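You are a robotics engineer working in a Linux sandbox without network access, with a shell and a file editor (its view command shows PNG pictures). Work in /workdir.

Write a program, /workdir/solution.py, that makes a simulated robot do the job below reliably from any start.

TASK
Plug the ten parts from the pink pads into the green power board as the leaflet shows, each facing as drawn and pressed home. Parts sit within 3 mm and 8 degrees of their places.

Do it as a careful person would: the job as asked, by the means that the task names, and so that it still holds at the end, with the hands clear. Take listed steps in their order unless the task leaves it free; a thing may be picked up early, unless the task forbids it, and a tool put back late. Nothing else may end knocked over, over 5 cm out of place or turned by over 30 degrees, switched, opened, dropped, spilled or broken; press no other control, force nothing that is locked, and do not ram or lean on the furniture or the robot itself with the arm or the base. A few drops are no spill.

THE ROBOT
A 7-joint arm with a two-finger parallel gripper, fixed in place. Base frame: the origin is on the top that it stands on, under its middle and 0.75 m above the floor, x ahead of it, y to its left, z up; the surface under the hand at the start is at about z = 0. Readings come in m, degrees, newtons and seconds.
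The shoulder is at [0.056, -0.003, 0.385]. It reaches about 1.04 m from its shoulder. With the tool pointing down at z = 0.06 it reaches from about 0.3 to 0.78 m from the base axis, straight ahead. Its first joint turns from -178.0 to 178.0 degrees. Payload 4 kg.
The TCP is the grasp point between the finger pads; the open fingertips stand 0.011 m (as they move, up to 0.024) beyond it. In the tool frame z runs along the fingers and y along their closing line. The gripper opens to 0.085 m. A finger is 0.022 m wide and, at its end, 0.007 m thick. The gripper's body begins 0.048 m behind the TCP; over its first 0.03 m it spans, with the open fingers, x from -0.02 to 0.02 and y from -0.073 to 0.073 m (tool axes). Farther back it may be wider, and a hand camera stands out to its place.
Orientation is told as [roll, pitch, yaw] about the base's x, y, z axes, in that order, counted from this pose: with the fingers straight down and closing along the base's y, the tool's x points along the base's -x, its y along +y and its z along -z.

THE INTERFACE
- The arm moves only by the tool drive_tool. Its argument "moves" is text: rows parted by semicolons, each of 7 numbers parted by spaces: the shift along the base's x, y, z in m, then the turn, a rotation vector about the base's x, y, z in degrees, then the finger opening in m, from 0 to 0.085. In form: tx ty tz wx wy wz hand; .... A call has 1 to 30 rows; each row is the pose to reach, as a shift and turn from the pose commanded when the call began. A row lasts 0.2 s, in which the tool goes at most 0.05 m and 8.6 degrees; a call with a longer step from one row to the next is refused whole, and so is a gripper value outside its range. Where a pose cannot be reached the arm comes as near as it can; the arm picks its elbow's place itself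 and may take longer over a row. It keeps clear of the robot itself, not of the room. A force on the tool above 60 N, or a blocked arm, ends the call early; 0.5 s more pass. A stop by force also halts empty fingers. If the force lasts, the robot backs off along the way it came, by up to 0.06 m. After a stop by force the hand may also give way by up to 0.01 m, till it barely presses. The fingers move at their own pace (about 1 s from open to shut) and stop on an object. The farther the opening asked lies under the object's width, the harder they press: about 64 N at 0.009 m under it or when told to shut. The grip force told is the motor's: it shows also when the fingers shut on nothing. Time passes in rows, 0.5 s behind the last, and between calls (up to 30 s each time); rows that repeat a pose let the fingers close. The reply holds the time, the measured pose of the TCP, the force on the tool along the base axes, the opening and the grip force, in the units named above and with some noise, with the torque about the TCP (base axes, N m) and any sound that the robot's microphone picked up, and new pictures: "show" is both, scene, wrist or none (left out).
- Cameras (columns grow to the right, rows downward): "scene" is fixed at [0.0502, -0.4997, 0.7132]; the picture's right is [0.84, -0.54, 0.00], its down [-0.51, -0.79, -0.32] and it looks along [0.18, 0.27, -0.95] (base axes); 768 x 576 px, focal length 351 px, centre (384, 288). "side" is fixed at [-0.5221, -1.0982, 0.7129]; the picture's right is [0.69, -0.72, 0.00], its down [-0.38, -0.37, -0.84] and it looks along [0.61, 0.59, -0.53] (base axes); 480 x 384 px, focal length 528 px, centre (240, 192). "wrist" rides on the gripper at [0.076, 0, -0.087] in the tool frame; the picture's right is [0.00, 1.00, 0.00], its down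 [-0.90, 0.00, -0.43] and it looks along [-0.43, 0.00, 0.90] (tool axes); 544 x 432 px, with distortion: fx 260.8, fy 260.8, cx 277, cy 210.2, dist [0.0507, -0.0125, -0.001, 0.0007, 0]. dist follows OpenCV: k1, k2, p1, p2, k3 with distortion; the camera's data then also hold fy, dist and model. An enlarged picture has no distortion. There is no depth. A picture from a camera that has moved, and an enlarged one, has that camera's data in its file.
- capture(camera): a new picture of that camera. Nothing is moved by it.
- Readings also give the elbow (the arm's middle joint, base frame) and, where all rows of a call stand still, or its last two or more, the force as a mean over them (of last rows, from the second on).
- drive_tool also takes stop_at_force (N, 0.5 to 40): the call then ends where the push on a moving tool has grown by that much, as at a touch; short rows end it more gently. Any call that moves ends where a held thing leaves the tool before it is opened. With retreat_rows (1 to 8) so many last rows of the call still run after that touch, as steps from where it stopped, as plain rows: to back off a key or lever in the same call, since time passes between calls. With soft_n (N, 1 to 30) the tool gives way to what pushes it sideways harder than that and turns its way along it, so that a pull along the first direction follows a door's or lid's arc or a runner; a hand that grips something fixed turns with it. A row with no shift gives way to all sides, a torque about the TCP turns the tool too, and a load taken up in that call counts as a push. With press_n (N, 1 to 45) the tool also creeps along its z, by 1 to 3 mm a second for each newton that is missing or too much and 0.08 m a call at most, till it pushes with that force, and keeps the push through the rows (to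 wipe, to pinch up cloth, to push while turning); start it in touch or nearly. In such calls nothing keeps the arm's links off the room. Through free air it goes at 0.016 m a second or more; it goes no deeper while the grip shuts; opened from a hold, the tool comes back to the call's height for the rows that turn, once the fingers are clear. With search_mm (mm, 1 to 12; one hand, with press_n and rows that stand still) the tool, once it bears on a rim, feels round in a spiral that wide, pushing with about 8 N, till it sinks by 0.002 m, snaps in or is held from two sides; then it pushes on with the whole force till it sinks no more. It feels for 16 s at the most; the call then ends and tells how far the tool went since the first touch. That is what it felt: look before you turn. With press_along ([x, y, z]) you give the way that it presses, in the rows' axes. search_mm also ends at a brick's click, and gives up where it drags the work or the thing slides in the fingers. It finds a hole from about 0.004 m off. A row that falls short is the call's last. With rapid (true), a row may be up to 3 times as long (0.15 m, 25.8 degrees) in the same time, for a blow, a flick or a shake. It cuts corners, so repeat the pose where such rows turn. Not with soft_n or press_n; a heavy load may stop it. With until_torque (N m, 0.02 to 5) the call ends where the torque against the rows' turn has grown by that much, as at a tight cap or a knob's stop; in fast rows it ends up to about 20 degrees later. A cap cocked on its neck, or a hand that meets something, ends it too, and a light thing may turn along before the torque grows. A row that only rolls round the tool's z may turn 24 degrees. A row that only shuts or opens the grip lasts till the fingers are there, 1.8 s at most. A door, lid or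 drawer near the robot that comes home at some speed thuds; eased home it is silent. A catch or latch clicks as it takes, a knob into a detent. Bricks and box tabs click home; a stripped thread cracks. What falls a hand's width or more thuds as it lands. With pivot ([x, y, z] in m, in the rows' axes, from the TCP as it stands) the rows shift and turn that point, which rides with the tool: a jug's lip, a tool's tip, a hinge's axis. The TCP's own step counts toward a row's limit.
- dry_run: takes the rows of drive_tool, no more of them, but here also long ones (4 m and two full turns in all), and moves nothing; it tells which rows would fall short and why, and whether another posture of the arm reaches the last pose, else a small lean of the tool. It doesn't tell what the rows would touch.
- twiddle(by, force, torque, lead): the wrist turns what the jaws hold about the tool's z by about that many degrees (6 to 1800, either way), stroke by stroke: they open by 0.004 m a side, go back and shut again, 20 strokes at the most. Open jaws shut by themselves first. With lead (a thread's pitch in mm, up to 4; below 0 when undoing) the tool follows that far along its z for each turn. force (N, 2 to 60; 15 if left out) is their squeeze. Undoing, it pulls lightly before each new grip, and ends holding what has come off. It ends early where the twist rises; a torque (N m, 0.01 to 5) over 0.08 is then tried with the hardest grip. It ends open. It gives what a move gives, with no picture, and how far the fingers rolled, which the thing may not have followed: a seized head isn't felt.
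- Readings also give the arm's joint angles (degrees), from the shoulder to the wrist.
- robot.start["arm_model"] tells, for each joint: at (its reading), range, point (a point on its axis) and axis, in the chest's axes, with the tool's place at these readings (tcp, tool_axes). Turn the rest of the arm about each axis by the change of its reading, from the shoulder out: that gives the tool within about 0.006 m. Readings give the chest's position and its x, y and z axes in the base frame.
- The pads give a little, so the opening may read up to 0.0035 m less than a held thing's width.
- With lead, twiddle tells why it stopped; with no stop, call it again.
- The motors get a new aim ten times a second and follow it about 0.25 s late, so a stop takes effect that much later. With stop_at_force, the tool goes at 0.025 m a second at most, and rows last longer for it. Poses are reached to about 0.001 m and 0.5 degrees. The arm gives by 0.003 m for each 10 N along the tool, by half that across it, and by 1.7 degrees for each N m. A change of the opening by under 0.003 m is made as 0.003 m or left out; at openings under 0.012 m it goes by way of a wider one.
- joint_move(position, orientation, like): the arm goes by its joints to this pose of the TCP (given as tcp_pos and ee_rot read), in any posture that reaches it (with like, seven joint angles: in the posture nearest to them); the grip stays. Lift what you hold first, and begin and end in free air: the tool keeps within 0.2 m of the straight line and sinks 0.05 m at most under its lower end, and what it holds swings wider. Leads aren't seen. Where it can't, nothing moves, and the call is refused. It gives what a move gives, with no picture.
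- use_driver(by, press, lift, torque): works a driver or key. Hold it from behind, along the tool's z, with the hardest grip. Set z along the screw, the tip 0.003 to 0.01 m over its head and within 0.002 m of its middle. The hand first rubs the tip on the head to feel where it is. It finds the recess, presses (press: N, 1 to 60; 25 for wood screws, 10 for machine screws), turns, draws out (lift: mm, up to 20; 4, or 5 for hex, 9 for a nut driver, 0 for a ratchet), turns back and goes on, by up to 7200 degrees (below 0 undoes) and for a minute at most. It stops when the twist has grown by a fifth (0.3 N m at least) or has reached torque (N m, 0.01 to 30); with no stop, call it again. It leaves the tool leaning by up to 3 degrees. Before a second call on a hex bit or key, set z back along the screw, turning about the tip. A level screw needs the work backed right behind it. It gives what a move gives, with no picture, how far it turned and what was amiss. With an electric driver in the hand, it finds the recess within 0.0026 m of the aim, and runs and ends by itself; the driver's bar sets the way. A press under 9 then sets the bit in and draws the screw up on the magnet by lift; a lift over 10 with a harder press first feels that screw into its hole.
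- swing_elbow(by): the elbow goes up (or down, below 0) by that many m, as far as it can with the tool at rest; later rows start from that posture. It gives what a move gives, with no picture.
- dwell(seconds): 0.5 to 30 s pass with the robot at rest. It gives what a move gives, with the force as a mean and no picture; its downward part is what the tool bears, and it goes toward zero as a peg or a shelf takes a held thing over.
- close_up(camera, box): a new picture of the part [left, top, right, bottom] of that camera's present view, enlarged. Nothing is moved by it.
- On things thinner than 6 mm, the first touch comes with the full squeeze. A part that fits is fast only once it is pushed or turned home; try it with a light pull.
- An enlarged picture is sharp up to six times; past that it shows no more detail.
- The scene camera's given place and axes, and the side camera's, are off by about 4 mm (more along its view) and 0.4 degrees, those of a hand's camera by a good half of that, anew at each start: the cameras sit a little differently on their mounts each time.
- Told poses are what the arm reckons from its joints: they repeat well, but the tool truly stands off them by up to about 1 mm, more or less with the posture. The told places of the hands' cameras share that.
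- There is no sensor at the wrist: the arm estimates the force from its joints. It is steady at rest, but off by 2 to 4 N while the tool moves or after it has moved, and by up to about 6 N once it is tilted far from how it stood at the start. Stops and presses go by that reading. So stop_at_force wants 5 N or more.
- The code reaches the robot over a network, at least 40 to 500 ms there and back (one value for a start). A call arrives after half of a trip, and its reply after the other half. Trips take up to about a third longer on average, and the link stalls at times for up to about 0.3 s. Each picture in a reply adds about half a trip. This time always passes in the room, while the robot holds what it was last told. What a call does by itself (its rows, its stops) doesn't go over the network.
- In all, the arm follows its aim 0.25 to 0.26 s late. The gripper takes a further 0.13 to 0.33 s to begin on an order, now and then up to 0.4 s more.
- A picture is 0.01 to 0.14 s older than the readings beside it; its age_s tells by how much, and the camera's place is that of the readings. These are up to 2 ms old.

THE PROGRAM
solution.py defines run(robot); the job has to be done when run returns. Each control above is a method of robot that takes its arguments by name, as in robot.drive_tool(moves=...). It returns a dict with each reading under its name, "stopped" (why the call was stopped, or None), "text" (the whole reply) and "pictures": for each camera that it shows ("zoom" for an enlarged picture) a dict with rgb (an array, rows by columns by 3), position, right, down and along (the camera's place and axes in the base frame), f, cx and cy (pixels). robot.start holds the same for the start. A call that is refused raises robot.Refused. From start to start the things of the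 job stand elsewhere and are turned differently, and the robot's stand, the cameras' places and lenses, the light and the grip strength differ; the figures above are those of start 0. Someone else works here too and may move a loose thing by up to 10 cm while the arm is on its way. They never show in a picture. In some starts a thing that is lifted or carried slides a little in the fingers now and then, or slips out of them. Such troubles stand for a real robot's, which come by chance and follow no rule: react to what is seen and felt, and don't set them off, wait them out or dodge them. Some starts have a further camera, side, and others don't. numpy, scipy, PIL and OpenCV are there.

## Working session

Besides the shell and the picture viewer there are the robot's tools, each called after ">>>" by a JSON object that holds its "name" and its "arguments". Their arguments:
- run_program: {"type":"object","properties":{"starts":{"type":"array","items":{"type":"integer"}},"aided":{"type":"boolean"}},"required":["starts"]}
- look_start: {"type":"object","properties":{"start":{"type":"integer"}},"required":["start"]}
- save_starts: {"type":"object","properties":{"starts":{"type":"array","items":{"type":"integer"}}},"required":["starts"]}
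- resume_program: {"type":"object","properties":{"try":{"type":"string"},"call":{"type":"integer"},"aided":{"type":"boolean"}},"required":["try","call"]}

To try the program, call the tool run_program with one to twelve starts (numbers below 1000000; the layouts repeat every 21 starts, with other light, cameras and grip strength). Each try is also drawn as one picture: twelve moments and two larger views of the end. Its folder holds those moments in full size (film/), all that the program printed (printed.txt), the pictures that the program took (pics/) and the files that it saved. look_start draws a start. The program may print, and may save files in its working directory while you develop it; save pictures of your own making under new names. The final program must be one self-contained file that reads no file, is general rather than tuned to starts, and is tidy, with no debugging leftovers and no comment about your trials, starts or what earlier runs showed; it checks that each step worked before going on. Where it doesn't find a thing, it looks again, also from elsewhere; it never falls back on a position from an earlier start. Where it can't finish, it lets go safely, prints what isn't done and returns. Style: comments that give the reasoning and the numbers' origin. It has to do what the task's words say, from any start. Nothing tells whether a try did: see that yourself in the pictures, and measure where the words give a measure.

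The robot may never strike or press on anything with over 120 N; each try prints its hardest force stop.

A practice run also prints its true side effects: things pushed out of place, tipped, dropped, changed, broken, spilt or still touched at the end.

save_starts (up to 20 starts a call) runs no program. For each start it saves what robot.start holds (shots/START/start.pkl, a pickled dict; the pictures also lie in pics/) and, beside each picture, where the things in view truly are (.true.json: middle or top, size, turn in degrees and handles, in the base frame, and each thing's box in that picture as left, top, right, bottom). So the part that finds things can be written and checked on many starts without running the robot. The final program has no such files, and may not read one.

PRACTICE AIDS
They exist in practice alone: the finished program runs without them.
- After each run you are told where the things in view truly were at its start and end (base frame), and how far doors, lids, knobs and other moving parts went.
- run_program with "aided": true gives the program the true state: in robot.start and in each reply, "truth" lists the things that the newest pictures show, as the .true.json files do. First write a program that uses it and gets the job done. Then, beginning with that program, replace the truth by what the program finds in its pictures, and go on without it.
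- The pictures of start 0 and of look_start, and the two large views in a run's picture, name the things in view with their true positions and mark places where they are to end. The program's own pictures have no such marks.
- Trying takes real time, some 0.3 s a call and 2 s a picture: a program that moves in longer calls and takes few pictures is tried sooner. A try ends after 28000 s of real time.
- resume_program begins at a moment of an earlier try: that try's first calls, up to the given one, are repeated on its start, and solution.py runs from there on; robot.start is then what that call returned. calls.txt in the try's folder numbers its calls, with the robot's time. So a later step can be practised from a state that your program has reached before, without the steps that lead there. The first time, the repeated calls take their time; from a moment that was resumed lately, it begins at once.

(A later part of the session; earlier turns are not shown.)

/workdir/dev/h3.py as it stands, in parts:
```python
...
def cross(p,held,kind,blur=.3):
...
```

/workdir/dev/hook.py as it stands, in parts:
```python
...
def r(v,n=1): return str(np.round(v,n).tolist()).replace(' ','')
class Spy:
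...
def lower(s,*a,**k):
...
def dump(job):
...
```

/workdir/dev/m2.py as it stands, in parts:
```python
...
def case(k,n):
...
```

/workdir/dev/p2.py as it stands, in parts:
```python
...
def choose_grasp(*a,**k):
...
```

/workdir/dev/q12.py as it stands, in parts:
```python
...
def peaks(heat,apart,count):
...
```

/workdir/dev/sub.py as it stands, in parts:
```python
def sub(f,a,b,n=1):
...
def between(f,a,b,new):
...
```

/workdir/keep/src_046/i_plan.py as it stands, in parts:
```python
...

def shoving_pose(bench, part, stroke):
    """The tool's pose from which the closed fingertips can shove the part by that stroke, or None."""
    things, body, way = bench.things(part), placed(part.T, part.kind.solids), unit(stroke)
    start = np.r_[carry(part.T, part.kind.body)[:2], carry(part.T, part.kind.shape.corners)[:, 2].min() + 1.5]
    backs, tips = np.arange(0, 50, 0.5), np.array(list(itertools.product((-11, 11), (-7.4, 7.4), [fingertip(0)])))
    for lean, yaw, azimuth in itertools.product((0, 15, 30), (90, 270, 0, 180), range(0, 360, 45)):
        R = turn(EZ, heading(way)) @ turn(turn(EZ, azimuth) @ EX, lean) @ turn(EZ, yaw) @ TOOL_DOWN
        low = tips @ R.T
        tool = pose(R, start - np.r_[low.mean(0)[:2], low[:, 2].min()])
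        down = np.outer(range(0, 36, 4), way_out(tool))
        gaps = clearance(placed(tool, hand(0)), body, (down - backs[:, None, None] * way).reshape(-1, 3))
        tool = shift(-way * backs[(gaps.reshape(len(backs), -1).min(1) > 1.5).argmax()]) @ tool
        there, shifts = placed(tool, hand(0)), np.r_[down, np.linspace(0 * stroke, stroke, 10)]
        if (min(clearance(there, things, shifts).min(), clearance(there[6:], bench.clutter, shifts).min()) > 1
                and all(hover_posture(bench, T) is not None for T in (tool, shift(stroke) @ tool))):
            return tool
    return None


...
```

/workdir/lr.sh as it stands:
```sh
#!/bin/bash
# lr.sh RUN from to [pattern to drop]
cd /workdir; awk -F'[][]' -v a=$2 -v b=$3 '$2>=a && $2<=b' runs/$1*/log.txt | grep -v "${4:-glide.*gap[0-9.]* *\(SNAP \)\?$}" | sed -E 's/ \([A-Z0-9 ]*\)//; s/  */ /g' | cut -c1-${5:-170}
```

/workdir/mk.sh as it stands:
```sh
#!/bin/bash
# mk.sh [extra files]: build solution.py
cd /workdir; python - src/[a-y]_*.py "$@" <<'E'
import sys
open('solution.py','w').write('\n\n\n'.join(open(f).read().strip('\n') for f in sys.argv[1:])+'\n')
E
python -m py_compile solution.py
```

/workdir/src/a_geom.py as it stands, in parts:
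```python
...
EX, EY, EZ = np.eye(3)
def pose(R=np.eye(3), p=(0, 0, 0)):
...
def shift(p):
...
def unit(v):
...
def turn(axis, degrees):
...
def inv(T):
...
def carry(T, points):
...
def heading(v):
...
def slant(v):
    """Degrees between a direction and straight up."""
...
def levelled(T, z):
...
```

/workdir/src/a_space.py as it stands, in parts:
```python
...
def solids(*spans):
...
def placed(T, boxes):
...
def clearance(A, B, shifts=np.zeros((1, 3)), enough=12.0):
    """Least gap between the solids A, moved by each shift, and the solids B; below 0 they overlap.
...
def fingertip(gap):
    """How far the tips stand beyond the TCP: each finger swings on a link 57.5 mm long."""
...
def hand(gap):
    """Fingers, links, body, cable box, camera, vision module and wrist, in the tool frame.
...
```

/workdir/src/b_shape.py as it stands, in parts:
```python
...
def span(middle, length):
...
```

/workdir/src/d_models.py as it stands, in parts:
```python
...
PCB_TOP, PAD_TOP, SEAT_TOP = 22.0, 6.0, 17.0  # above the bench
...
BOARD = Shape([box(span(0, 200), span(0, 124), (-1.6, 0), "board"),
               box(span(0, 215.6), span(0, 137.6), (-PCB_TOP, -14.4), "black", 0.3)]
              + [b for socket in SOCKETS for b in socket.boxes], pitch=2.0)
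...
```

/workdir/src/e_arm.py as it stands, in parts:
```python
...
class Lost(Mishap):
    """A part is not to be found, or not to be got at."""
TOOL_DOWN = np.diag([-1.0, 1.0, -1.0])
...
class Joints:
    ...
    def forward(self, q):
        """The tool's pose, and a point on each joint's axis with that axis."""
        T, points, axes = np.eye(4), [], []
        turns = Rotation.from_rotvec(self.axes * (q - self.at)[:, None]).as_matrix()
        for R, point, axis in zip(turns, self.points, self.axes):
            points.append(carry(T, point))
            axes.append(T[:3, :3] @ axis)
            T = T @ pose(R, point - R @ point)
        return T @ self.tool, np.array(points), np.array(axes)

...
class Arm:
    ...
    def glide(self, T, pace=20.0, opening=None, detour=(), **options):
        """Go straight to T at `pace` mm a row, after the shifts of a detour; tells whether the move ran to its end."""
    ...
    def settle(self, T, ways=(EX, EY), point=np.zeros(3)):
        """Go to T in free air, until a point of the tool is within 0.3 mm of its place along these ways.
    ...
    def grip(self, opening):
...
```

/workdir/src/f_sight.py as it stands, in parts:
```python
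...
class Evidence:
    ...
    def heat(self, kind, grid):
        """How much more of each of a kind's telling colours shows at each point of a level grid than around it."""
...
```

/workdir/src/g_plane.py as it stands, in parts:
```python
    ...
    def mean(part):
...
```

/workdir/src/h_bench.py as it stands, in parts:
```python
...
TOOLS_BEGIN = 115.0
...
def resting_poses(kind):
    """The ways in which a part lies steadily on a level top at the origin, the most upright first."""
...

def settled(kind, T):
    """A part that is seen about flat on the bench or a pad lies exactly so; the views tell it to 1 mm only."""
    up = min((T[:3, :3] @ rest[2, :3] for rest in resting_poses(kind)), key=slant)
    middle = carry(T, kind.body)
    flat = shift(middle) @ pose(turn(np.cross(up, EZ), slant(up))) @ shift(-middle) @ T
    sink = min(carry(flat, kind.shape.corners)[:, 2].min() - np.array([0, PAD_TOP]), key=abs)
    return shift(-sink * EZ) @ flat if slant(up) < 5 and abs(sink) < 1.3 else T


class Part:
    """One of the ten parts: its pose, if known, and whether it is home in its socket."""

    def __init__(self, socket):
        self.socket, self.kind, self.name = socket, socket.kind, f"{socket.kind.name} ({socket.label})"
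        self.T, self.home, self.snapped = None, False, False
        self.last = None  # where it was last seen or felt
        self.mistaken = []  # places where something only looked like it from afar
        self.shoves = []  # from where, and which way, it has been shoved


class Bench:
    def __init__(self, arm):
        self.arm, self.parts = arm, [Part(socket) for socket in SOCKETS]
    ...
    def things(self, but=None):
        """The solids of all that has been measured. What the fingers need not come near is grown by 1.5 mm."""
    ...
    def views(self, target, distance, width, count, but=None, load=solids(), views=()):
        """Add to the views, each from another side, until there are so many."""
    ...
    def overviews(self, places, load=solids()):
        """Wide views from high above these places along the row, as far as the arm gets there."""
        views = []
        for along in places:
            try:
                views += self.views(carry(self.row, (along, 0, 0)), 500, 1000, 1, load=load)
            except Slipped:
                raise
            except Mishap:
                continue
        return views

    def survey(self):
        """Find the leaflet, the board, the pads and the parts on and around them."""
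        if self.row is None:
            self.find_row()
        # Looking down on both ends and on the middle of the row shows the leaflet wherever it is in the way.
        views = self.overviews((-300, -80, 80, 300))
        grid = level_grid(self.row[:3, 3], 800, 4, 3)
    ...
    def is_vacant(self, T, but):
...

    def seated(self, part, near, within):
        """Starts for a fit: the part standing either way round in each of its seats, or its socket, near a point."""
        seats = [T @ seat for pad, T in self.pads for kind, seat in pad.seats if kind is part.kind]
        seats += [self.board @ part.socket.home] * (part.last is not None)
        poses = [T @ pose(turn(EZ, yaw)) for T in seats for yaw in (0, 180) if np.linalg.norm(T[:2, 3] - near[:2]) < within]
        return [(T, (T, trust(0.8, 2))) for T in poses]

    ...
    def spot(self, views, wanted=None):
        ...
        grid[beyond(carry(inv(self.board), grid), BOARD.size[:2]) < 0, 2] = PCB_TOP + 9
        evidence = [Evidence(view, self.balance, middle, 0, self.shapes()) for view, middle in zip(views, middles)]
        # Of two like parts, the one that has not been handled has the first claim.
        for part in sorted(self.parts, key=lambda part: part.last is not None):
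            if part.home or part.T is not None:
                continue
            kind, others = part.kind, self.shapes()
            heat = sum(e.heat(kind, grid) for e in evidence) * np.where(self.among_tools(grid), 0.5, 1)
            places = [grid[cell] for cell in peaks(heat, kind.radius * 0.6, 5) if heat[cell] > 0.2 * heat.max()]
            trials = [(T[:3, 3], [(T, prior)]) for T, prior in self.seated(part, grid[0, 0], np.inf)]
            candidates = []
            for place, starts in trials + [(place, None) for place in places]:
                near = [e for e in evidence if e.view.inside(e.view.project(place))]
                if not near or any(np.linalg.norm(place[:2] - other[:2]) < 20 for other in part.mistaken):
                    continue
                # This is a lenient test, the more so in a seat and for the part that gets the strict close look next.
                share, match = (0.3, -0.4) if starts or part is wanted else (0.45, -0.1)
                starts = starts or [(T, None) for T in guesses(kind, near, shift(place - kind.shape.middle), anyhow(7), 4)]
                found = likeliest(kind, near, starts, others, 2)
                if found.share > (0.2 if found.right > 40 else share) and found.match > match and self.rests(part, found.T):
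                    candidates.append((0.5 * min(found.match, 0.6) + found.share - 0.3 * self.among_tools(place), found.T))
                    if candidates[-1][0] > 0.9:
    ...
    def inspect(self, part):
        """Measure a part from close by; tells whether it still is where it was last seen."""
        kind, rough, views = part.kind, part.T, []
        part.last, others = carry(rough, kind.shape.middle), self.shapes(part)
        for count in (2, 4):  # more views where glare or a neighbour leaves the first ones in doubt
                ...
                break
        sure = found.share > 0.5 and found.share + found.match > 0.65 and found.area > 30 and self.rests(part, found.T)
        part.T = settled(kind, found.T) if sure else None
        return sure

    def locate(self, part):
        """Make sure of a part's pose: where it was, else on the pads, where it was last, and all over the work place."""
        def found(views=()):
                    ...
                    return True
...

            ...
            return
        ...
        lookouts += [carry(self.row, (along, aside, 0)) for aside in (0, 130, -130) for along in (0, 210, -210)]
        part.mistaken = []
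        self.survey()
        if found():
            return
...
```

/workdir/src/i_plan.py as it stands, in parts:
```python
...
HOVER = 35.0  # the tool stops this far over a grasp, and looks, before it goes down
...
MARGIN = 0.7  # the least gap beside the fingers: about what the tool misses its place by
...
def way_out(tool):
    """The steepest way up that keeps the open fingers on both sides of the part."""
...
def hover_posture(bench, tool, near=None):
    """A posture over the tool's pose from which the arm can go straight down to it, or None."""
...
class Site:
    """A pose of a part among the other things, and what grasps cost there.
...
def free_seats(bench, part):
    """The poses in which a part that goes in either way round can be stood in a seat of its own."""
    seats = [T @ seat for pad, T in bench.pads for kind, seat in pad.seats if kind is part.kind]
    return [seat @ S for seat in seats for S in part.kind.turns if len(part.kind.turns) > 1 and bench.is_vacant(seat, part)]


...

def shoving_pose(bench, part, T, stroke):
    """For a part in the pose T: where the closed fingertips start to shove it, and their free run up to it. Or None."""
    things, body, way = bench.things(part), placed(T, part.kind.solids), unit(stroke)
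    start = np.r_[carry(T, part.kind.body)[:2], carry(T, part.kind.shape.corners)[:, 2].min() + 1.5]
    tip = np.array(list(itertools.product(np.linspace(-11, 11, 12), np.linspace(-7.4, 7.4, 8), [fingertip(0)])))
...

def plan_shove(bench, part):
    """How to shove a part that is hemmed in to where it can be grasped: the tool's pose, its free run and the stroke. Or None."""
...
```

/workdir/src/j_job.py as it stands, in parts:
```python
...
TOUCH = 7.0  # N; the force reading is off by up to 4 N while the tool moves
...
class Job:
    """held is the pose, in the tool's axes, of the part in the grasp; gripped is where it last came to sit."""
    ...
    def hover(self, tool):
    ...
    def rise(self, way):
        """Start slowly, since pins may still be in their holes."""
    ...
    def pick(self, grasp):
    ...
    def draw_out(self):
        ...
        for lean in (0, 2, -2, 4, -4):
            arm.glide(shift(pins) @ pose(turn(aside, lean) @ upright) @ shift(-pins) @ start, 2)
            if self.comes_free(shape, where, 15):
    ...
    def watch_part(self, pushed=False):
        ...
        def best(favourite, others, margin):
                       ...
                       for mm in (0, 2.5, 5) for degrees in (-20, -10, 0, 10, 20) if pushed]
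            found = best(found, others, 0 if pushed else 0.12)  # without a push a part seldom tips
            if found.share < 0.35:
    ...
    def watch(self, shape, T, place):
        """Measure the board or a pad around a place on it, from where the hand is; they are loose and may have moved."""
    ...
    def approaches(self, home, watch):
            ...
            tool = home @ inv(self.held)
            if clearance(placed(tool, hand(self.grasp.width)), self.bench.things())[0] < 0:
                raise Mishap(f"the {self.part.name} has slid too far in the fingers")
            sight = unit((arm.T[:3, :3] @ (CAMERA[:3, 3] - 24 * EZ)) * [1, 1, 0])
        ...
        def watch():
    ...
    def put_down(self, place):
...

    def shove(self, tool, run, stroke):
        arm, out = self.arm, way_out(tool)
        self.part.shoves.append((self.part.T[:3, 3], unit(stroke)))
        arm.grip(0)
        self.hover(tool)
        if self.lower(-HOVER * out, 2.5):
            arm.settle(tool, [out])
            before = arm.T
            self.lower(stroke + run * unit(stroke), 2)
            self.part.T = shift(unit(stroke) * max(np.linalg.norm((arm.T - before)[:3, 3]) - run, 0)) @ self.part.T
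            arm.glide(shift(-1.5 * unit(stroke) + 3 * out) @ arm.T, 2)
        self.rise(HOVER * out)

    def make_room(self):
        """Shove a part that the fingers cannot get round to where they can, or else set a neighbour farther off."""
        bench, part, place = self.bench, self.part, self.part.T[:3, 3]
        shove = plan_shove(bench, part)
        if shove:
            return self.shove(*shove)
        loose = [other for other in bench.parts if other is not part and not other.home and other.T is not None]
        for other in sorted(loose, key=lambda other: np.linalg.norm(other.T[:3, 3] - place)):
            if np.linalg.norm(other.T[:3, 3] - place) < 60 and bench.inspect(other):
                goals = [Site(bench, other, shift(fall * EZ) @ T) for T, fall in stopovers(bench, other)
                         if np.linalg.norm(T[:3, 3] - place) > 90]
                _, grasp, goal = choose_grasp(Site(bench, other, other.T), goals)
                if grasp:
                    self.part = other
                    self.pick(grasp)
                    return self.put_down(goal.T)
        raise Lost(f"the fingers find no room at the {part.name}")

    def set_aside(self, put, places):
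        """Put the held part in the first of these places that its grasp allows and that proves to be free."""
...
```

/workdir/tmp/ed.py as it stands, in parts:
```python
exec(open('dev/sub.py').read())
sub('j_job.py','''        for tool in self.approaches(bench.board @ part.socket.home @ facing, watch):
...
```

View /workdir/pics/m1.png

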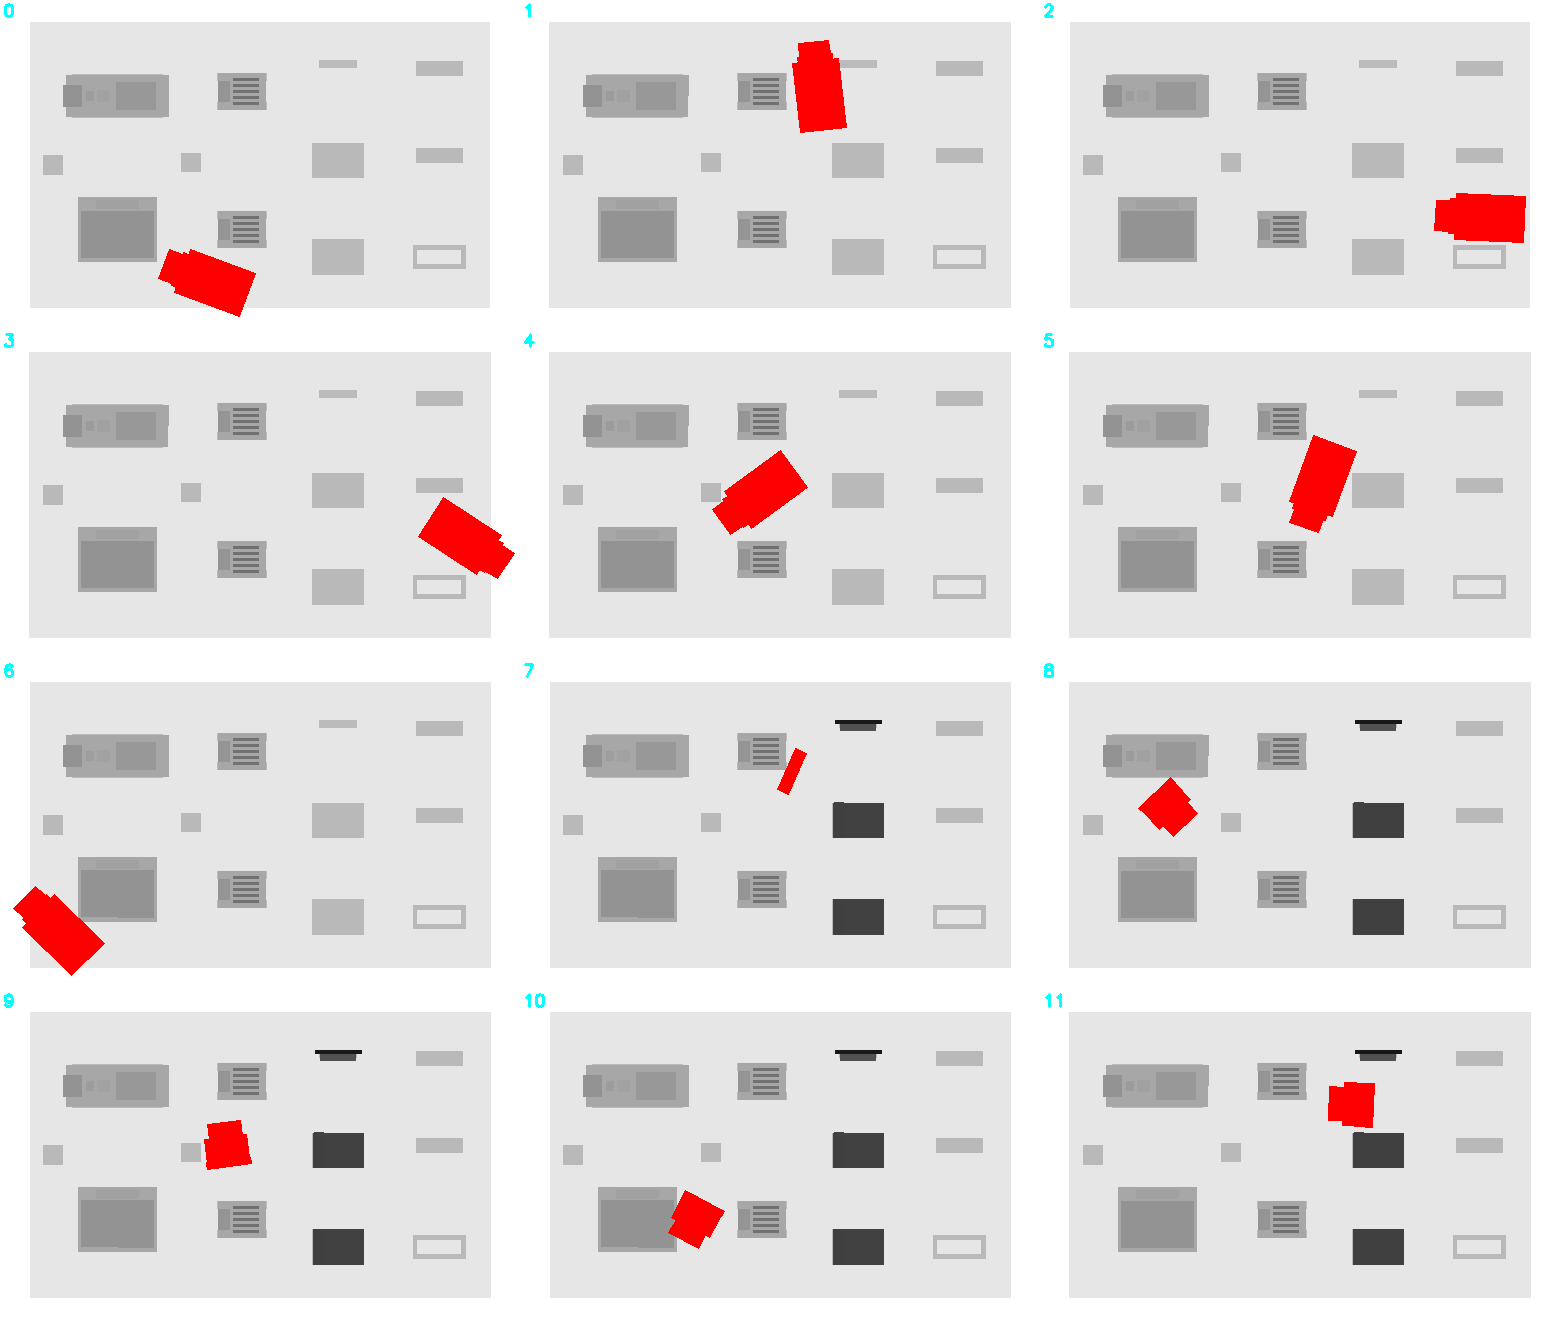

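```bash
cd /workdir && cat > dev/e53.py <<'E'
exec(open('dev/sub.py').read())
H='src/h_bench.py'; J='src/j_job.py'; I='src/i_plan.py'
between(H,'def settled(kind, T):','class Part:','''def settled(kind, T, seats):
    """The views tell a part's height to 2 mm only, but that of the seat, pad or bench under it is known."""
    corners = kind.shape.corners
    if slant(T[:3, 2]) < 6 and any(np.linalg.norm((seat - T)[:3, 3]) < 3 for seat in seats):
        return shift((SEAT_TOP - carry(T, corners[corners[:, 2] >= 0])[:, 2].min()) * EZ) @ T
    # What is seen to lie about flat lies exactly so.
    up, middle = min((T[:3, :3] @ rest[2, :3] for rest in resting_poses(kind)), key=slant), carry(T, kind.body)
    flat = shift(middle) @ pose(turn(np.cross(up, EZ), slant(up) * (slant(up) < 5))) @ shift(-middle) @ T
    sink = min(carry(flat, corners)[:, 2].min() - np.array([0, PAD_TOP]), key=abs)
    return shift(-sink * EZ) @ flat if abs(sink) < 2.2 else T


''')
sub(H,'settled(kind, found.T) if sure','settled(kind, found.T, self.seats(kind)) if sure')
sub(H,'''    def seated(self, part, near, within):
        """Starts for a fit: the part standing either way round in each of its seats, or its socket, near a point."""
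        seats = [T @ seat for pad, T in self.pads for kind, seat in pad.seats if kind is part.kind]
        seats += [self.board @ part.socket.home] * (part.last is not None)
''','''    def seats(self, kind):
        return [T @ seat for pad, T in self.pads for fitting, seat in pad.seats if fitting is kind]

    def seated(self, part, near, within):
        """Starts for a fit: the part standing either way round in each of its seats, or its socket, near a point."""
        seats = self.seats(part.kind) + [self.board @ part.socket.home] * (part.last is not None)
''')
sub(I,'''    seats = [T @ seat for pad, T in bench.pads for kind, seat in pad.seats if kind is part.kind]
    return [seat @ S for seat in seats for S in part.kind.turns if len(part.kind.turns) > 1 and bench.is_vacant(seat, part)]
''','''    turns = part.kind.turns
    return [seat @ S for seat in bench.seats(part.kind) for S in turns if len(turns) > 1 and bench.is_vacant(seat, part)]
''')
sub(J,'0 if pushed else 0.12)','0 if pushed else 0.2)')
sub(J,'''            if clearance(placed(tool, hand(self.grasp.width)), self.bench.things())[0] < 0:
''','''            if clearance(placed(tool, hand(self.grasp.width)), self.bench.things())[0] < -1:  # less may be the camera's error
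''')
# hints
sub(H,'''        self.mistaken = []  # places where something only looked like it from afar
''','''        self.mistaken = []  # places where something only looked like it from afar
        self.hints = []  # how strongly, and where, its colours gathered during a search
''')
sub(H,'''            places = [grid[cell] for cell in peaks(heat, kind.radius * 0.6, 5) if heat[cell] > 0.2 * heat.max()]
''','''            cells = [cell for cell in peaks(heat, kind.radius * 0.6, 5) if heat[cell] > 0.2 * heat.max()]
            part.hints += [(heat[cell], grid[cell]) for cell in cells]
''')
sub(H,"trials + [(place, None) for place in places]:","trials + [(grid[cell], None) for cell in cells]:")
sub(H,"if not near or any(np.linalg.norm(place[:2] - other[:2]) < 20 for other in part.mistaken):","if not near or part.is_not_at(place):")
sub(H,'''        self.shoves = []  # from where, and which way, it has been shoved
''','''        self.shoves = []  # from where, and which way, it has been shoved

    def is_not_at(self, place):
        return any(np.linalg.norm(place[:2] - other[:2]) < 20 for other in self.mistaken)
''')
sub(H,'''        part.mistaken = []
        self.survey()
''','''        part.mistaken, part.hints = [], []
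        self.survey()
''')
sub(H,'''            except Mishap:
                continue
        part.mistaken = []
''','''            except Mishap:
                continue
        # Edge-on among other things it may pass no test from afar, so look closely where its colours gathered most.
        places = (place for _, place in sorted(part.hints, key=lambda hint: -hint[0]) if not part.is_not_at(place))
        for place in itertools.islice(places, 5):
            part.T = shift(place - part.kind.shape.middle)
            if found():
                return
        part.mistaken = []
''')
E
python dev/e53.py && ./mk.sh && cat dev/sub.py && sed -n 1,40p dev/h9.py
```

```text
def sub(f,a,b,n=1):
    f='/workdir/src/'+f if '/' not in f else f
    s=open(f).read(); assert s.count(a)>=1,(f,a); assert n==0 or s.count(a)==n,(f,a,s.count(a)); open(f,'w').write(s.replace(a,b))
def between(f,a,b,new):
    f='/workdir/src/'+f if '/' not in f else f
    s=open(f).read(); i=s.index(a); j=s.index(b,i) if b else len(s); open(f,'w').write(s[:i]+new+s[j:])
# replay the unpushed held pictures through Job.watch_part
exec(open('/workdir/dev/g1.py').read())
KK={k.name:k for k in KIND.values()}
dirs=sorted(glob.glob('/workdir/runs/04[7-9]*')+glob.glob('/workdir/runs/05[01]*'))[int(sys.argv[1])::2]
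import re
class O: pass
for d in dirs:
    b,D=offline(d.split('/')[-1]); L=open(d+'/log.txt').read().splitlines()
    pushes=[int(l[1:l.index(']')]) for l in L if 'PUSH' in l or 'stand done' in l or 'put_down done' in l]
    bites=[(int(l[1:l.index(']')]),float(re.search(r'bite([\d.]+)',l)[1])) for l in L if ' bite' in l]
    H=[p for p in D['P'] if p['tag']=='held' and 'G' in p]; prev=None; count=0
    j=Job.__new__(Job); j.bench=b; j.arm=b.arm; j.holding=lambda: True
    for p in H:
        n,T=p['items'][0]; kind=KK[n]; new=prev is None or not np.allclose(prev['G'],p['G']) or p['call']-prev['call']>60
        count=0 if new else count+1
        if new:
            j.part=O(); j.part.kind=kind; j.part.name=n; j.grasp=O(); j.grasp.bite=[x for c,x in bites if c<p['call']][-1]; j.held=j.gripped=inv(p['G']); j.edges=np.nan; ok=True
        elif any(prev['call']<c<=p['call'] for c in pushes): ok=False
        if ok and count<3:
            j.arm.T,j.arm.gap=p['tool'],p['gap']; j.arm.look=lambda *a: view_of(p)
            try: j.watch_part()
            except Mishap as e: print(d[-12:],p['call'],e); ok=False
            tips=-kind.plug_length*EZ; old=inv(p['tool'])@T
            e=carry(j.held,tips)-carry(old,tips)
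            if ok and np.linalg.norm(e)>.9 and (count==2): print(d[-12:].replace('start',''),p['call'],n[:8],count,'new',np.round(difference(j.held,inv(p['G']))*[1,1,1,57,57,57],1)[[0,2,4]],'old',np.round(difference(old,inv(p['G']))*[1,1,1,57,57,57],1)[[0,2,4]],'tips',np.round(p['tool'][:3,:3]@e,1),[l.split()[-1] for l in L if 'PUSH' in l and p['call']<int(l[1:l.index(']')])<p['call']+45][:1],flush=True)
        prev=p
```

```bash
cd /workdir && cat > dev/e53b.py <<'E'
exec(open('dev/sub.py').read())
H='src/h_bench.py'
between(H,'''        for target in lookouts:
            try:''','''        raise Lost(f"the {part.name} is nowhere''','''        for target in lookouts:
            with contextlib.suppress(Mishap):
                if found(self.views(target + 10 * EZ, 300, 340, 2)):
                    return
        # Edge-on among other things it may pass no test from afar, so look closely where its colours gathered most.
        places = (place for _, place in sorted(part.hints, key=lambda hint: -hint[0]) if not part.is_not_at(place))
        for place in itertools.islice(places, 5):
            part.T = shift(place - part.kind.shape.middle)
            with contextlib.suppress(Mishap):
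                if found():
                    return
        part.T, part.mistaken = None, []
''')
E
python dev/e53b.py; cat > dev/t_drag.py <<'E'
def run(robot):
    job=Job(Spy(robot)); b=job.bench; arm=job.arm
    try:
        b.survey()
        for k,xy in ((7,(-8,2)),(4,(-50,0))):
            P=job.part=b.parts[k]; b.locate(P)
            rests=[R for R in resting_poses(P.kind) if 70<slant(R[:3,2])<110 and abs(R[2,1])>.9]
            goals=[Site(b,P,b.board@pose(turn(EZ,yaw),(*xy,8))@R) for R in rests for yaw in (0,90,180,270)]
            goals=[g for g in goals if clearance(placed(shift(-7*EZ)@g.T,P.kind.solids),g.things)[0]>.3]
            c,g,goal=choose_grasp(Site(b,P,P.T),goals); print(P.name,len(goals),round(c,1))
            if g is None: continue
            job.pick(g); job.put_down(goal.T); b.locate(P)
            for press,stroke,twist in ((1.,(8,0,0),0),(2.,(-8,0,0),0),(1.5,(0,0,0),20),(3,(6,0,0),-20)):
                T0,B0=P.T,b.board; stroke=b.board[:3,:3]@stroke
                c=carry(P.T,P.kind.body); top=carry(P.T,P.kind.shape.corners)[:,2].max()
                opts=[]
                for yaw in range(0,360,30):
                    tool=pose(turn(EZ,yaw)@TOOL_DOWN,(*c[:2],top+fingertip(0)))
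                    gap=clearance(placed(tool,hand(0)),b.things(P),np.array([0*stroke,stroke]))
                    opts.append((arm.joints.best(tool)[1]-min(gap.min(),3),tool))
                tool=min(opts,key=lambda o:o[0])[1]
                arm.grip(0); job.hover(tool); arm.settle(shift(10*EZ)@tool); idle=arm.force.copy()
                job.lower(-14*EZ); z0=arm.T[2,3]-tool[2,3]; f0=arm.force[2]-idle[2]
                arm.glide(shift(-press*EZ)@arm.aim,1); f1=arm.force[2]-idle[2]
                p=arm.aim[:3,3]; A=arm.T
                arm.glide(shift(stroke+p)@pose(turn(EZ,twist))@shift(-p)@arm.aim,1.5); f2=arm.force-idle; moved=arm.T@inv(A)
                job.rise(HOVER*EZ)
                b.board=job.watch(BOARD,levelled(b.board,PCB_TOP),c)
                P.T=moved@P.T; b.locate(P); S=P.T@inv(T0)
                print('press',press,'z0 %.1f F %.0f %.0f'%(z0,f0,f1),r(f2,0),'want',r(stroke[:2]),twist,'got',r((carry(S,c)-c)[:2]),r(heading(S[:3,0])),'tilt',r(slant(P.T[:3,2]),0),'board',r((b.board-B0)[:2,3]),r(heading((b.board@inv(B0))[:3,0])))
    except Exception: print(traceback.format_exc()[-600:])
    dump(job)
E
./mk.sh dev/hook.py dev/t_drag.py
```

```text
(no output)
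```

>>> {"name": "run_program", "arguments": {"starts": [298,300]}}

```text
start 298: the program ran to its end; ended at 288 s after 132 calls; force stops 0; side effects: none; picture: runs/053_start298/film.png
truly, at the start (base frame, m): power board middle [0.018, -0.434, 0.016], turned -89.0 degrees; controller module middle [0.064, -0.172, 0.018], turned -86.0 degrees; display module middle [0.065, -0.247, 0.018], turned 4.0 degrees; driver module middle [0.009, -0.167, 0.022], turned 4.0 degrees; driver module middle [0.009, -0.251, 0.022], turned -86.0 degrees; radio module middle [-0.042, -0.212, 0.03], turned -86.0 degrees; relay middle [0.126, -0.731, 0.012], turned -29.0 degrees; relay middle [0.093, -0.686, 0.025], turned -1.0 degrees; red blade fuse middle [0.039, -0.684, 0.02], turned -91.0 degrees; blue blade fuse middle [-0.026, -0.71, 0.008], turned 68.0 degrees; terminal plug middle [0.035, -0.616, 0.013], turned -97.0 degrees
truly, at the end (base frame, m): power board middle [0.018, -0.434, 0.016], turned -89.0 degrees; controller module middle [0.064, -0.172, 0.018], turned -86.0 degrees; display module middle [0.065, -0.247, 0.018], turned 4.0 degrees; driver module middle [0.009, -0.167, 0.022], turned 4.0 degrees; driver module middle [0.009, -0.251, 0.022], turned -86.0 degrees; radio module middle [-0.042, -0.212, 0.03], turned -86.0 degrees; relay middle [0.126, -0.731, 0.012], turned -29.0 degrees; relay middle [0.093, -0.686, 0.025], turned -1.0 degrees; red blade fuse middle [0.021, -0.419, 0.024], turned -7.0 degrees; blue blade fuse middle [-0.026, -0.71, 0.008], turned 68.0 degrees; terminal plug middle [0.035, -0.616, 0.013], turned -97.0 degrees; module pad middle [0.014, -0.208, 0.011], turned -86.0 degrees; pin header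 offcut middle [0.176, -0.361, 0.001], turned -110.0 degrees; yellow wire offcut middle [0.212, -0.212, 0.001]; solder reel middle [0.215, -0.325, 0.011], turned -90.0 degrees; board brush middle [0.197, -0.014, 0.005], turned -82.0 degrees
truly, parts that move: brass wool slides from 0 (shut) to 12 (open) mm: -0 at the start, -0 to -0 on the way, -0 at the end
red fuse (10 A) 8 4.2
press 1.0 z0 0.3 F 2 3 [-0.0,3.0,6.0] want [0.2,-8.0] 0 got [-0.2,-4.1] -2.2 tilt 86.0 board [-0.4,-0.0] 0.0
press 2.0 z0 -0.1 F 1 4 [1.0,-3.0,3.0] want [-0.2,8.0] 0 got [0.6,11.5] 179.5 tilt 88.0 board [0.6,-0.4] -0.0
press 1.5 z0 -0.1 F 3 6 [1.0,0.0,6.0] want [0.0,0.0] 20 got [0.2,-1.0] 14.4 tilt 87.0 board [-0.2,0.3] -0.1
press 3 z0 0.3 F -0 5 [-2.0,3.0,7.0] want [0.1,-6.0] -20 got [0.2,-2.2] -22.2 tilt 88.0 board [-0.4,-0.0] 0.2
radio (RADIO) 0 inf

start 300: the program ran to its end; ended at 315 s after 142 calls; force stops 1, the hardest at 60 N; side effects: none; picture: runs/053_start300/film.png
truly, at the start (base frame, m): power board middle [0.05, -0.43, 0.016], turned -90.0 degrees; controller module middle [0.081, -0.174, 0.018], turned -87.0 degrees; display module middle [0.119, -0.264, 0.01], turned -106.0 degrees; driver module middle [0.026, -0.168, 0.022], turned 3.0 degrees; driver module middle [0.025, -0.252, 0.022], turned -87.0 degrees; radio module middle [-0.026, -0.213, 0.03], turned -87.0 degrees; relay middle [0.037, -0.571, 0.014], turned -5.0 degrees; relay middle [0.095, -0.687, 0.025], turned 0.0 degrees; red blade fuse middle [0.041, -0.687, 0.02], turned -90.0 degrees; blue blade fuse middle [0.15, -0.714, 0.002], turned -74.0 degrees; terminal plug middle [0.037, -0.732, 0.007], turned 179.0 degrees; module pad middle [0.031, -0.21, 0.011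], turned -87.0 degrees
truly, at the end (base frame, m): power board middle [0.05, -0.43, 0.016], turned -90.0 degrees; controller module middle [0.081, -0.174, 0.018], turned -87.0 degrees; display module middle [0.119, -0.264, 0.01], turned -106.0 degrees; driver module middle [0.026, -0.168, 0.022], turned 3.0 degrees; driver module middle [0.025, -0.252, 0.022], turned -87.0 degrees; radio module middle [-0.026, -0.213, 0.03], turned -87.0 degrees; relay middle [0.037, -0.571, 0.014], turned -5.0 degrees; relay middle [0.095, -0.687, 0.025], turned 0.0 degrees; red blade fuse middle [0.053, -0.416, 0.024], turned -1.0 degrees; blue blade fuse middle [0.15, -0.714, 0.002], turned -74.0 degrees; terminal plug middle [0.037, -0.732, 0.007], turned 179.0 degrees; module pad middle [0.031, -0.21, 0.011], turned -87.0 degrees; pin header offcut middle [0.176, -0.361, 0.001], turned -110.0 degrees; yellow wire offcut middle [0.212, -0.212, 0.001]; red wire offcut middle [0.206, -0.178, 0.001]; solder reel middle [0.215, -0.325, 0.011], turned -90.0 degrees
truly, parts that move: brass wool slides from 0 (shut) to 12 (open) mm: -0 at the start, -0 to -0 on the way, -0 at the end
red fuse (10 A) 8 4.6
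press 1.0 z0 -0.7 F 1 2 [2.0,-0.0,4.0] want [-0.0,-8.0] 0 got [-0.2,-3.5] 179.9 tilt 88.0 board [-0.2,-0.1] 0.0
press 2.0 z0 0.5 F -1 4 [0.0,0.0,5.0] want [0.0,8.0] 0 got [2.0,10.8] -0.2 tilt 88.0 board [0.1,-0.5] -0.0
press 1.5 z0 -0.5 F 0 4 [1.0,1.0,5.0] want [0.0,0.0] 20 got [0.1,-0.7] 18.2 tilt 87.0 board [-0.2,0.8] -0.0
press 3 z0 0.8 F -0 7 [2.0,1.0,8.0] want [-0.0,-6.0] -20 got [-0.6,-3.4] -162.9 tilt 88.0 board [-0.0,-0.0] -0.0
radio (RADIO) 0 inf
```

```bash
cd /workdir && ./lr.sh 053_start300 60 142 zzzz 130 | grep -v "pad \|held" | head -60; tail -70 runs/053_start300/calls.txt | cut -c1-110 | grep -n drive | head -30
```

```text
[60] glide z58.2 aim58.4 xy [-0.0,0.5] F [0.0,-3.0,0.0] gap19.0 
[61] glide z58.5 aim58.4 xy [0.5,0.1] F [1.0,-2.0,1.0] gap19.0 
[62] glide z58.3 aim58.4 xy [-0.0,0.2] F [2.0,-3.0,0.0] gap19.0 
[63] glide z46.6 aim46.4 xy [-0.2,-0.2] F [0.0,-2.0,1.0] gap19.0 
[64] grip 25.1 -> 24.8 0N F [0.0,-2.6,1.6]
[66] put_down done
[71] inspect red fuse True 0.71/0.85 [52.3,-416.4,24.3]
[72] grip 0.0 -> 0.0 35N F [-1.0,-3.2,-0.4]
[76] glide z61.4 aim61.4 xy [-0.3,-0.1] F [-2.0,-2.0,-0.0] gap0.0 
[77] glide z61.5 aim61.4 xy [0.3,-0.1] F [1.0,-2.0,-0.0] gap0.0 
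[78] glide z61.7 aim61.4 xy [0.1,0.3] F [-1.0,-2.0,0.0] gap0.0 
[79] glide z50.7 aim47.4 xy [0.3,-0.8] F [-1.0,-2.0,1.0] gap0.0 stopped in r
[80] glide z50.5 aim49.7 xy [0.0,0.0] F [-1.0,-3.0,2.0] gap0.0 
[81] glide z50.6 aim49.7 xy [0.1,-0.1] F [0.0,-2.0,4.0] gap0.0 
[89] inspect red fuse True 0.71/0.86 [52.2,-419.9,23.6]
[90] grip 0.0 -> 0.0 34N F [0.8,-0.6,0.8]
[93] glide z60.1 aim60.7 xy [0.4,-0.1] F [1.0,-2.0,1.0] gap0.0 
[94] glide z61.2 aim60.7 xy [-0.5,0.1] F [-1.0,-2.0,-2.0] gap0.0 
[95] glide z61.1 aim60.7 xy [-0.2,-0.3] F [-1.0,-4.0,-1.0] gap0.0 
[96] glide z60.3 aim60.7 xy [0.0,-0.0] F [-1.0,-1.0,-0.0] gap0.0 
[97] glide z51.2 aim46.7 xy [0.5,0.5] F [1.0,-2.0,-1.0] gap0.0 stopped in r
[98] glide z51.0 aim49.2 xy [0.0,0.0] F [0.0,-1.0,3.0] gap0.0 
[99] glide z50.9 aim49.2 xy [-0.4,-0.6] F [-0.0,-1.0,4.0] gap0.0 
[106] inspect red fuse True 0.74/0.86 [54.2,-409.1,24.3]
[107] grip 0.0 -> 0.0 35N F [-0.1,-2.7,-2.3]
[110] glide z61.4 aim61.3 xy [0.3,-0.4] F [-1.0,-2.0,0.0] gap0.0 
[111] glide z61.4 aim61.3 xy [-0.4,0.2] F [0.0,-3.0,0.0] gap0.0 
[112] glide z61.4 aim61.3 xy [-0.2,-0.1] F [-1.0,-3.0,-1.0] gap0.0 
[113] glide z50.8 aim47.3 xy [-0.0,0.1] F [-0.0,-1.0,-1.0] gap0.0 stopped in r
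[114] glide z50.4 aim49.3 xy [0.0,0.0] F [-0.0,-0.0,2.0] gap0.0 
[115] glide z50.5 aim49.3 xy [0.0,-0.7] F [1.0,-2.0,4.0] gap0.0 
[122] inspect red fuse True 0.53/0.86 [52.3,-410.1,24.0]
[123] grip 0.0 -> 0.0 35N F [0.1,-1.7,0.8]
[126] glide z61.4 aim61.3 xy [0.2,-0.1] F [-1.0,-2.0,-1.0] gap0.0 
[127] glide z52.1 aim47.3 xy [-0.2,-1.3] F [1.0,-4.0,-1.0] gap0.0 stopped in r
[128] glide z50.5 aim49.1 xy [0.7,-0.6] F [-0.0,-2.0,7.0] gap0.0 
[129] glide z50.8 aim49.1 xy [0.4,-0.3] F [1.0,-1.0,7.0] gap0.0 
[136] inspect red fuse True 0.72/0.87 [53.8,-413.2,24.0]
[141] inspect radio True 0.59/0.83 [-24.7,-212.9,16.8]
3:75 187.2 s drive_tool
4:76 188.7 s drive_tool
5:77 190.4 s drive_tool
6:78 191.9 s drive_tool
7:79 196.0 s drive_tool
8:80 197.3 s drive_tool
9:81 199.7 s drive_tool
10:82 201.6 s drive_tool
11:83 203.3 s drive_tool
18:90 214.6 s drive_tool
20:92 219.7 s drive_tool
21:93 221.2 s drive_tool
22:94 222.8 s drive_tool
23:95 224.4 s drive_tool
24:96 226.0 s drive_tool
25:97 229.5 s drive_tool
26:98 231.1 s drive_tool
27:99 233.5 s drive_tool
28:100 235.4 s drive_tool
29:101 237.2 s drive_tool
35:107 247.2 s drive_tool
37:109 251.3 s drive_tool
38:110 252.9 s drive_tool
39:111 254.4 s drive_tool
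40:112 256.1 s drive_tool
41:113 260.1 s drive_tool
42:114 261.6 s drive_tool
43:115 263.6 s drive_tool
44:116 265.6 s drive_tool
45:117 267.4 s drive_tool
```

```bash
cd /workdir && cat src/a_geom.py | sed -n 1,79p
```

```text
import contextlib
import functools
import itertools

import cv2
import numpy as np
from scipy.ndimage import gaussian_filter
from scipy.optimize import least_squares
from scipy.spatial import ConvexHull
from scipy.spatial.transform import Rotation

# ----------------------------------------------------------------------------
# Poses: 4 x 4 matrices, in mm
# ----------------------------------------------------------------------------

EX, EY, EZ = np.eye(3)


def pose(R=np.eye(3), p=(0, 0, 0)):
    T = np.eye(4)
    T[:3, :3], T[:3, 3] = R, p
    return T


def shift(p):
    return pose(p=p)


def unit(v):
    return v / np.maximum(np.linalg.norm(v, axis=-1, keepdims=True), 1e-9)


def turn(axis, degrees):
    return Rotation.from_rotvec(unit(np.asarray(axis, float)) * np.radians(degrees)).as_matrix()


def rotvec(R):
    return Rotation.from_matrix(R).as_rotvec()


def angle(R):
    return np.degrees(np.arccos(np.clip((np.trace(R[:3, :3]) - 1) / 2, -1, 1)))


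def inv(T):
    return pose(T[:3, :3].T, -T[:3, :3].T @ T[:3, 3])


def carry(T, points):
    return np.asarray(points, float) @ T[:3, :3].T + T[:3, 3]


def nudged(T, step):
    """T shifted by step[:3] and turned about its own origin by step[3:] (radians, outer axes)."""
    return pose(Rotation.from_rotvec(step[3:]).as_matrix() @ T[:3, :3], T[:3, 3] + step[:3])


def difference(T, T0):
    """The step that nudges T0 to T."""
    return np.r_[T[:3, 3] - T0[:3, 3], rotvec(T[:3, :3] @ T0[:3, :3].T)]


def heading(v):
    return np.degrees(np.arctan2(v[1], v[0]))


def slant(v):
    """Degrees between a direction and straight up."""
    return np.degrees(np.arccos(np.clip(unit(v)[2], -1, 1)))


def levelled(T, z):
    return pose(turn(EZ, heading(T[:3, 0])), (*T[:2, 3], z))


def squared_up(R):
    return Rotation.from_matrix(R).as_matrix()
```

```bash
cd /workdir && cat > dev/e53c.py <<'E'
exec(open('dev/sub.py').read())
H='src/h_bench.py'; J='src/j_job.py'; I='src/i_plan.py'; A='src/a_geom.py'
sub(A,'''def rotvec(R):''','''def about(point, R):
    return pose(R, point - R @ point)


def rotvec(R):''')
sub('src/e_arm.py','T = T @ pose(R, point - R @ point)','T = T @ about(point, R)')
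sub(H,'''    up, middle = min((T[:3, :3] @ rest[2, :3] for rest in resting_poses(kind)), key=slant), carry(T, kind.body)
    flat = shift(middle) @ pose(turn(np.cross(up, EZ), slant(up) * (slant(up) < 5))) @ shift(-middle) @ T
    sink = min(carry(flat, corners)[:, 2].min() - np.array([0, PAD_TOP]), key=abs)
''','''    up = min((T[:3, :3] @ rest[2, :3] for rest in resting_poses(kind)), key=slant)
    flat = about(carry(T, kind.body), turn(np.cross(up, EZ), slant(up) * (slant(up) < 5))) @ T
    levels = [0, PAD_TOP] + [PCB_TOP] * (slant(T[:3, 2]) > 25)  # upright on the board, it may hang in a socket
    sink = min((carry(flat, corners)[:, 2].min() - level for level in levels), key=abs)
'''.replace("[PCB_TOP] * (slant(T[:3, 2]) > 25)","[PCB_TOP] * int(slant(T[:3, 2]) > 25)"))
sub(H,'but that of the seat, pad or bench under it is known','but that of the seat, pad, bench or board under it is known')
sub(J,'arm.glide(shift(pins) @ pose(turn(aside, lean) @ upright) @ shift(-pins) @ start, 2)','arm.glide(about(pins, turn(aside, lean) @ upright) @ start, 2)')
sub(I,'''def shoving_pose(bench, part, T, stroke):
    """For a part in the pose T: where the closed fingertips start to shove it, and their free run up to it. Or None."""
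    things, body, way = bench.things(part), placed(T, part.kind.solids), unit(stroke)
''','''def shoving_pose(bench, part, stroke):
    """Where the closed fingertips start to shove a part from behind, and their free run up to it. Or None."""
    T, things, way = part.T, bench.things(part), unit(stroke)
    body = placed(T, part.kind.solids)
''')
between(I,'def plan_shove(bench, part):',None,'''def dragging_pose(bench, part, stroke, twist):
    """Where the closed fingertips press on a part's top to drag it along. Or None."""
    things, top = bench.things(part), carry(part.T, part.kind.shape.corners)[:, 2].max() + fingertip(0)
    start = np.r_[carry(part.T, part.kind.body)[:2], top]
    for yaw in range(0, 360, 15):
        way = [pose(turn(EZ, yaw + share * twist) @ TOOL_DOWN, start + share * stroke) for share in np.linspace(0, 1, 6)]
        gaps = (min(clearance(there, things, np.outer((-1, HOVER), EZ)).min(), clearance(there[6:], bench.clutter)[0])
                for there in (placed(tool, hand(0)) for tool in way))
        if all(gap > MARGIN for gap in gaps) and all(hover_posture(bench, tool) is not None for tool in (way[0], way[-1])):
            return way[0]
    return None


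def ways_to_room(bench, part):
    """Strokes that slide a hemmed-in part to where it can be grasped, or has more room at least; the best first.

    With each comes the twist of a drag, or None for a shove.
    """
    T, kind, things = part.T, part.kind, bench.things(part)
    middle, floor = carry(T, kind.body), carry(T, kind.shape.corners)[:, 2].min()
    walls = things[things[:, 3, 2] + (np.abs(things[:, :3, 2]) * things[:, 4]).sum(1) > floor + 2]
    footing = np.array([(*(middle[:2] + corner), floor - 2) for corner in itertools.product((-5, 5), repeat=2)])
    strokes = np.array([turn(EZ, azimuth) @ (length * EX) for azimuth in range(0, 360, 15) for length in (7, 15, 25, 35)])
    # The part must not fall off what it lies on.
    strokes = np.array([0 * EX] + [s for s in strokes if clearance(solids([span(0, 1)] * 3), things, footing + s).max() < 0])

    @functools.cache
    def grasp_cost(index, twist):
        end = Site(bench, part, shift(strokes[index]) @ about(middle, turn(EZ, twist)) @ T)
        return min(choose_grasp(end, [end])[0], 20)

    options = []
    for twist in (0, -25, 25, -50, 50):
        gaps = np.array([clearance(placed(about(middle, turn(EZ, share * twist)) @ T, kind.solids), walls, share * strokes)
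                         for share in np.linspace(0, 1, 12)])
        for index in np.flatnonzero(gaps.min(0) > min(gaps[0, 0], 0.5) - 0.1):
            stroke = strokes[index]
            # It had better go away from the tools, and not the way that it would not go before.
            cost = 0.07 * max(abs(carry(inv(bench.row), middle + stroke)[1]) - TOOLS_BEGIN, 0) - 0.3 * gaps[-1, index]
            cost += 4 * sum(np.linalg.norm(place - T[:3, 3]) < 6 and way @ unit(stroke) > 0.8 for place, way in part.shoves)
            # A drag may end 4 mm off. A shove turns the part by an amount that is not known.
            options.append((cost + grasp_cost(index, twist) + 2, stroke, twist))
            if twist == 0 and np.linalg.norm(stroke) > 10:
                options.append((cost + np.mean([grasp_cost(index, yaw) for yaw in (-25, 0, 25)]), stroke, None))
    return [(stroke, twist) for _, stroke, twist in sorted(options, key=lambda option: option[0]) if stroke.any() or twist]
''')
between(J,'    def shove(self, tool, run, stroke):','        loose = [other for other','''    def shove(self, tool, run, stroke):
        arm, out = self.arm, way_out(tool)
        arm.grip(0)
        self.hover(tool)
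        if self.lower(-HOVER * out, 2.5):
            arm.settle(tool, [out])
            before = arm.T
            self.lower(stroke + run * unit(stroke), 2)
            self.part.T = shift(unit(stroke) * max(np.linalg.norm((arm.T - before)[:3, 3]) - run, 0)) @ self.part.T
            arm.glide(shift(-1.5 * unit(stroke) + 3 * out) @ arm.T, 2)
        self.rise(HOVER * out)

    def drag(self, tool, stroke, twist):
        arm = self.arm
        arm.grip(0)
        self.hover(tool)
        if not self.lower(-(HOVER + 4) * EZ) and arm.T[2, 3] < tool[2, 3] + 3:
            before = arm.T
            arm.glide(shift(-2 * EZ) @ arm.aim, 1)  # about 5 N: the part follows, and the board or pad stays
            arm.glide(shift(stroke) @ about(arm.aim[:3, 3], turn(EZ, twist)) @ arm.aim, 1.5, stop_at_force=2 * TOUCH)
            self.part.T = arm.T @ inv(before) @ self.part.T
        self.rise(HOVER * EZ)

    def make_room(self):
        """Shove or drag a part that the fingers cannot get round to where they can, or else set a neighbour farther off."""
        bench, part, place = self.bench, self.part, self.part.T[:3, 3]
        for stroke, twist in ways_to_room(bench, part):
            start = shoving_pose(bench, part, stroke) if twist is None else dragging_pose(bench, part, stroke, twist)
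            if start is not None:
                part.shoves.append((place, unit(stroke)))
                return self.shove(*start, stroke) if twist is None else self.drag(start, stroke, twist)
''')
E
python dev/e53c.py && ./mk.sh && cat > dev/m3.py <<'E'
exec(open('/workdir/dev/m2.py').read().split("if __name__")[0])
def free(b,P,rng,most=6):
    out=''
    for step in range(most):
        s=Site(b,P,P.T)
        if choose_grasp(s,[s])[0]<np.inf: return out+'G'
        for stroke,twist in ways_to_room(b,P):
            st=shoving_pose(b,P,stroke) if twist is None else dragging_pose(b,P,stroke,twist)
            if st is not None: break
        else: return out+'X'
        P.shoves.append((P.T[:3,3],unit(stroke))); mid=carry(P.T,P.kind.body); walls=b.things(P)
        out+=('s' if twist is None else 'd')+'%d'%round(np.linalg.norm(stroke))+('/%d'%twist if twist else '')+' '
        for k in range(40):
            f=1-k/40
            T=shift(stroke+f*rng.normal(0,2,3)*[1,1,0])@about(mid,turn(EZ,(twist or 0)+f*rng.normal(0,15 if twist is None else 4)))@P.T
            if clearance(placed(shift(EZ)@T,P.kind.solids),walls)[0]>-1.4: break
        P.T=T
    return out+'?'
if __name__=='__main__':
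    for a in sys.argv[1:]:
        k,ns=a.split(':')
        for n in eval(ns):
            t=time.time(); b,P=case(int(k),n); o=free(b,P,np.random.default_rng(n))
            if o!='G': print(P.kind.name,n,o,'%.0fs'%(time.time()-t),flush=True)
E
(OMP_NUM_THREADS=1 timeout 1500 python dev/m3.py "4:range(30)" > tmp/m3a.txt 2>&1 &); OMP_NUM_THREADS=1 timeout 560 python dev/m3.py "7:range(30)"; cat tmp/m3a.txt
```

```text
red fuse 0 X 337s
red fuse 2 X 134s
red fuse 4 d7/25 G 79s
radio 1 d7/25 G 78s
radio 2 X 8s
radio 4 d15 G 39s
radio 7 d7/-25 G 29s
radio 8 d7/50 G 18s
radio 9 d7/-50 G 50s
radio 11 d15/-25 d7 G 35s
radio 14 d7/-25 d7/25 d7/-50 G 142s
radio 15 X 43s
radio 16 d25 G 17s
radio 19 d15 G 26s
radio 20 X 58s
```

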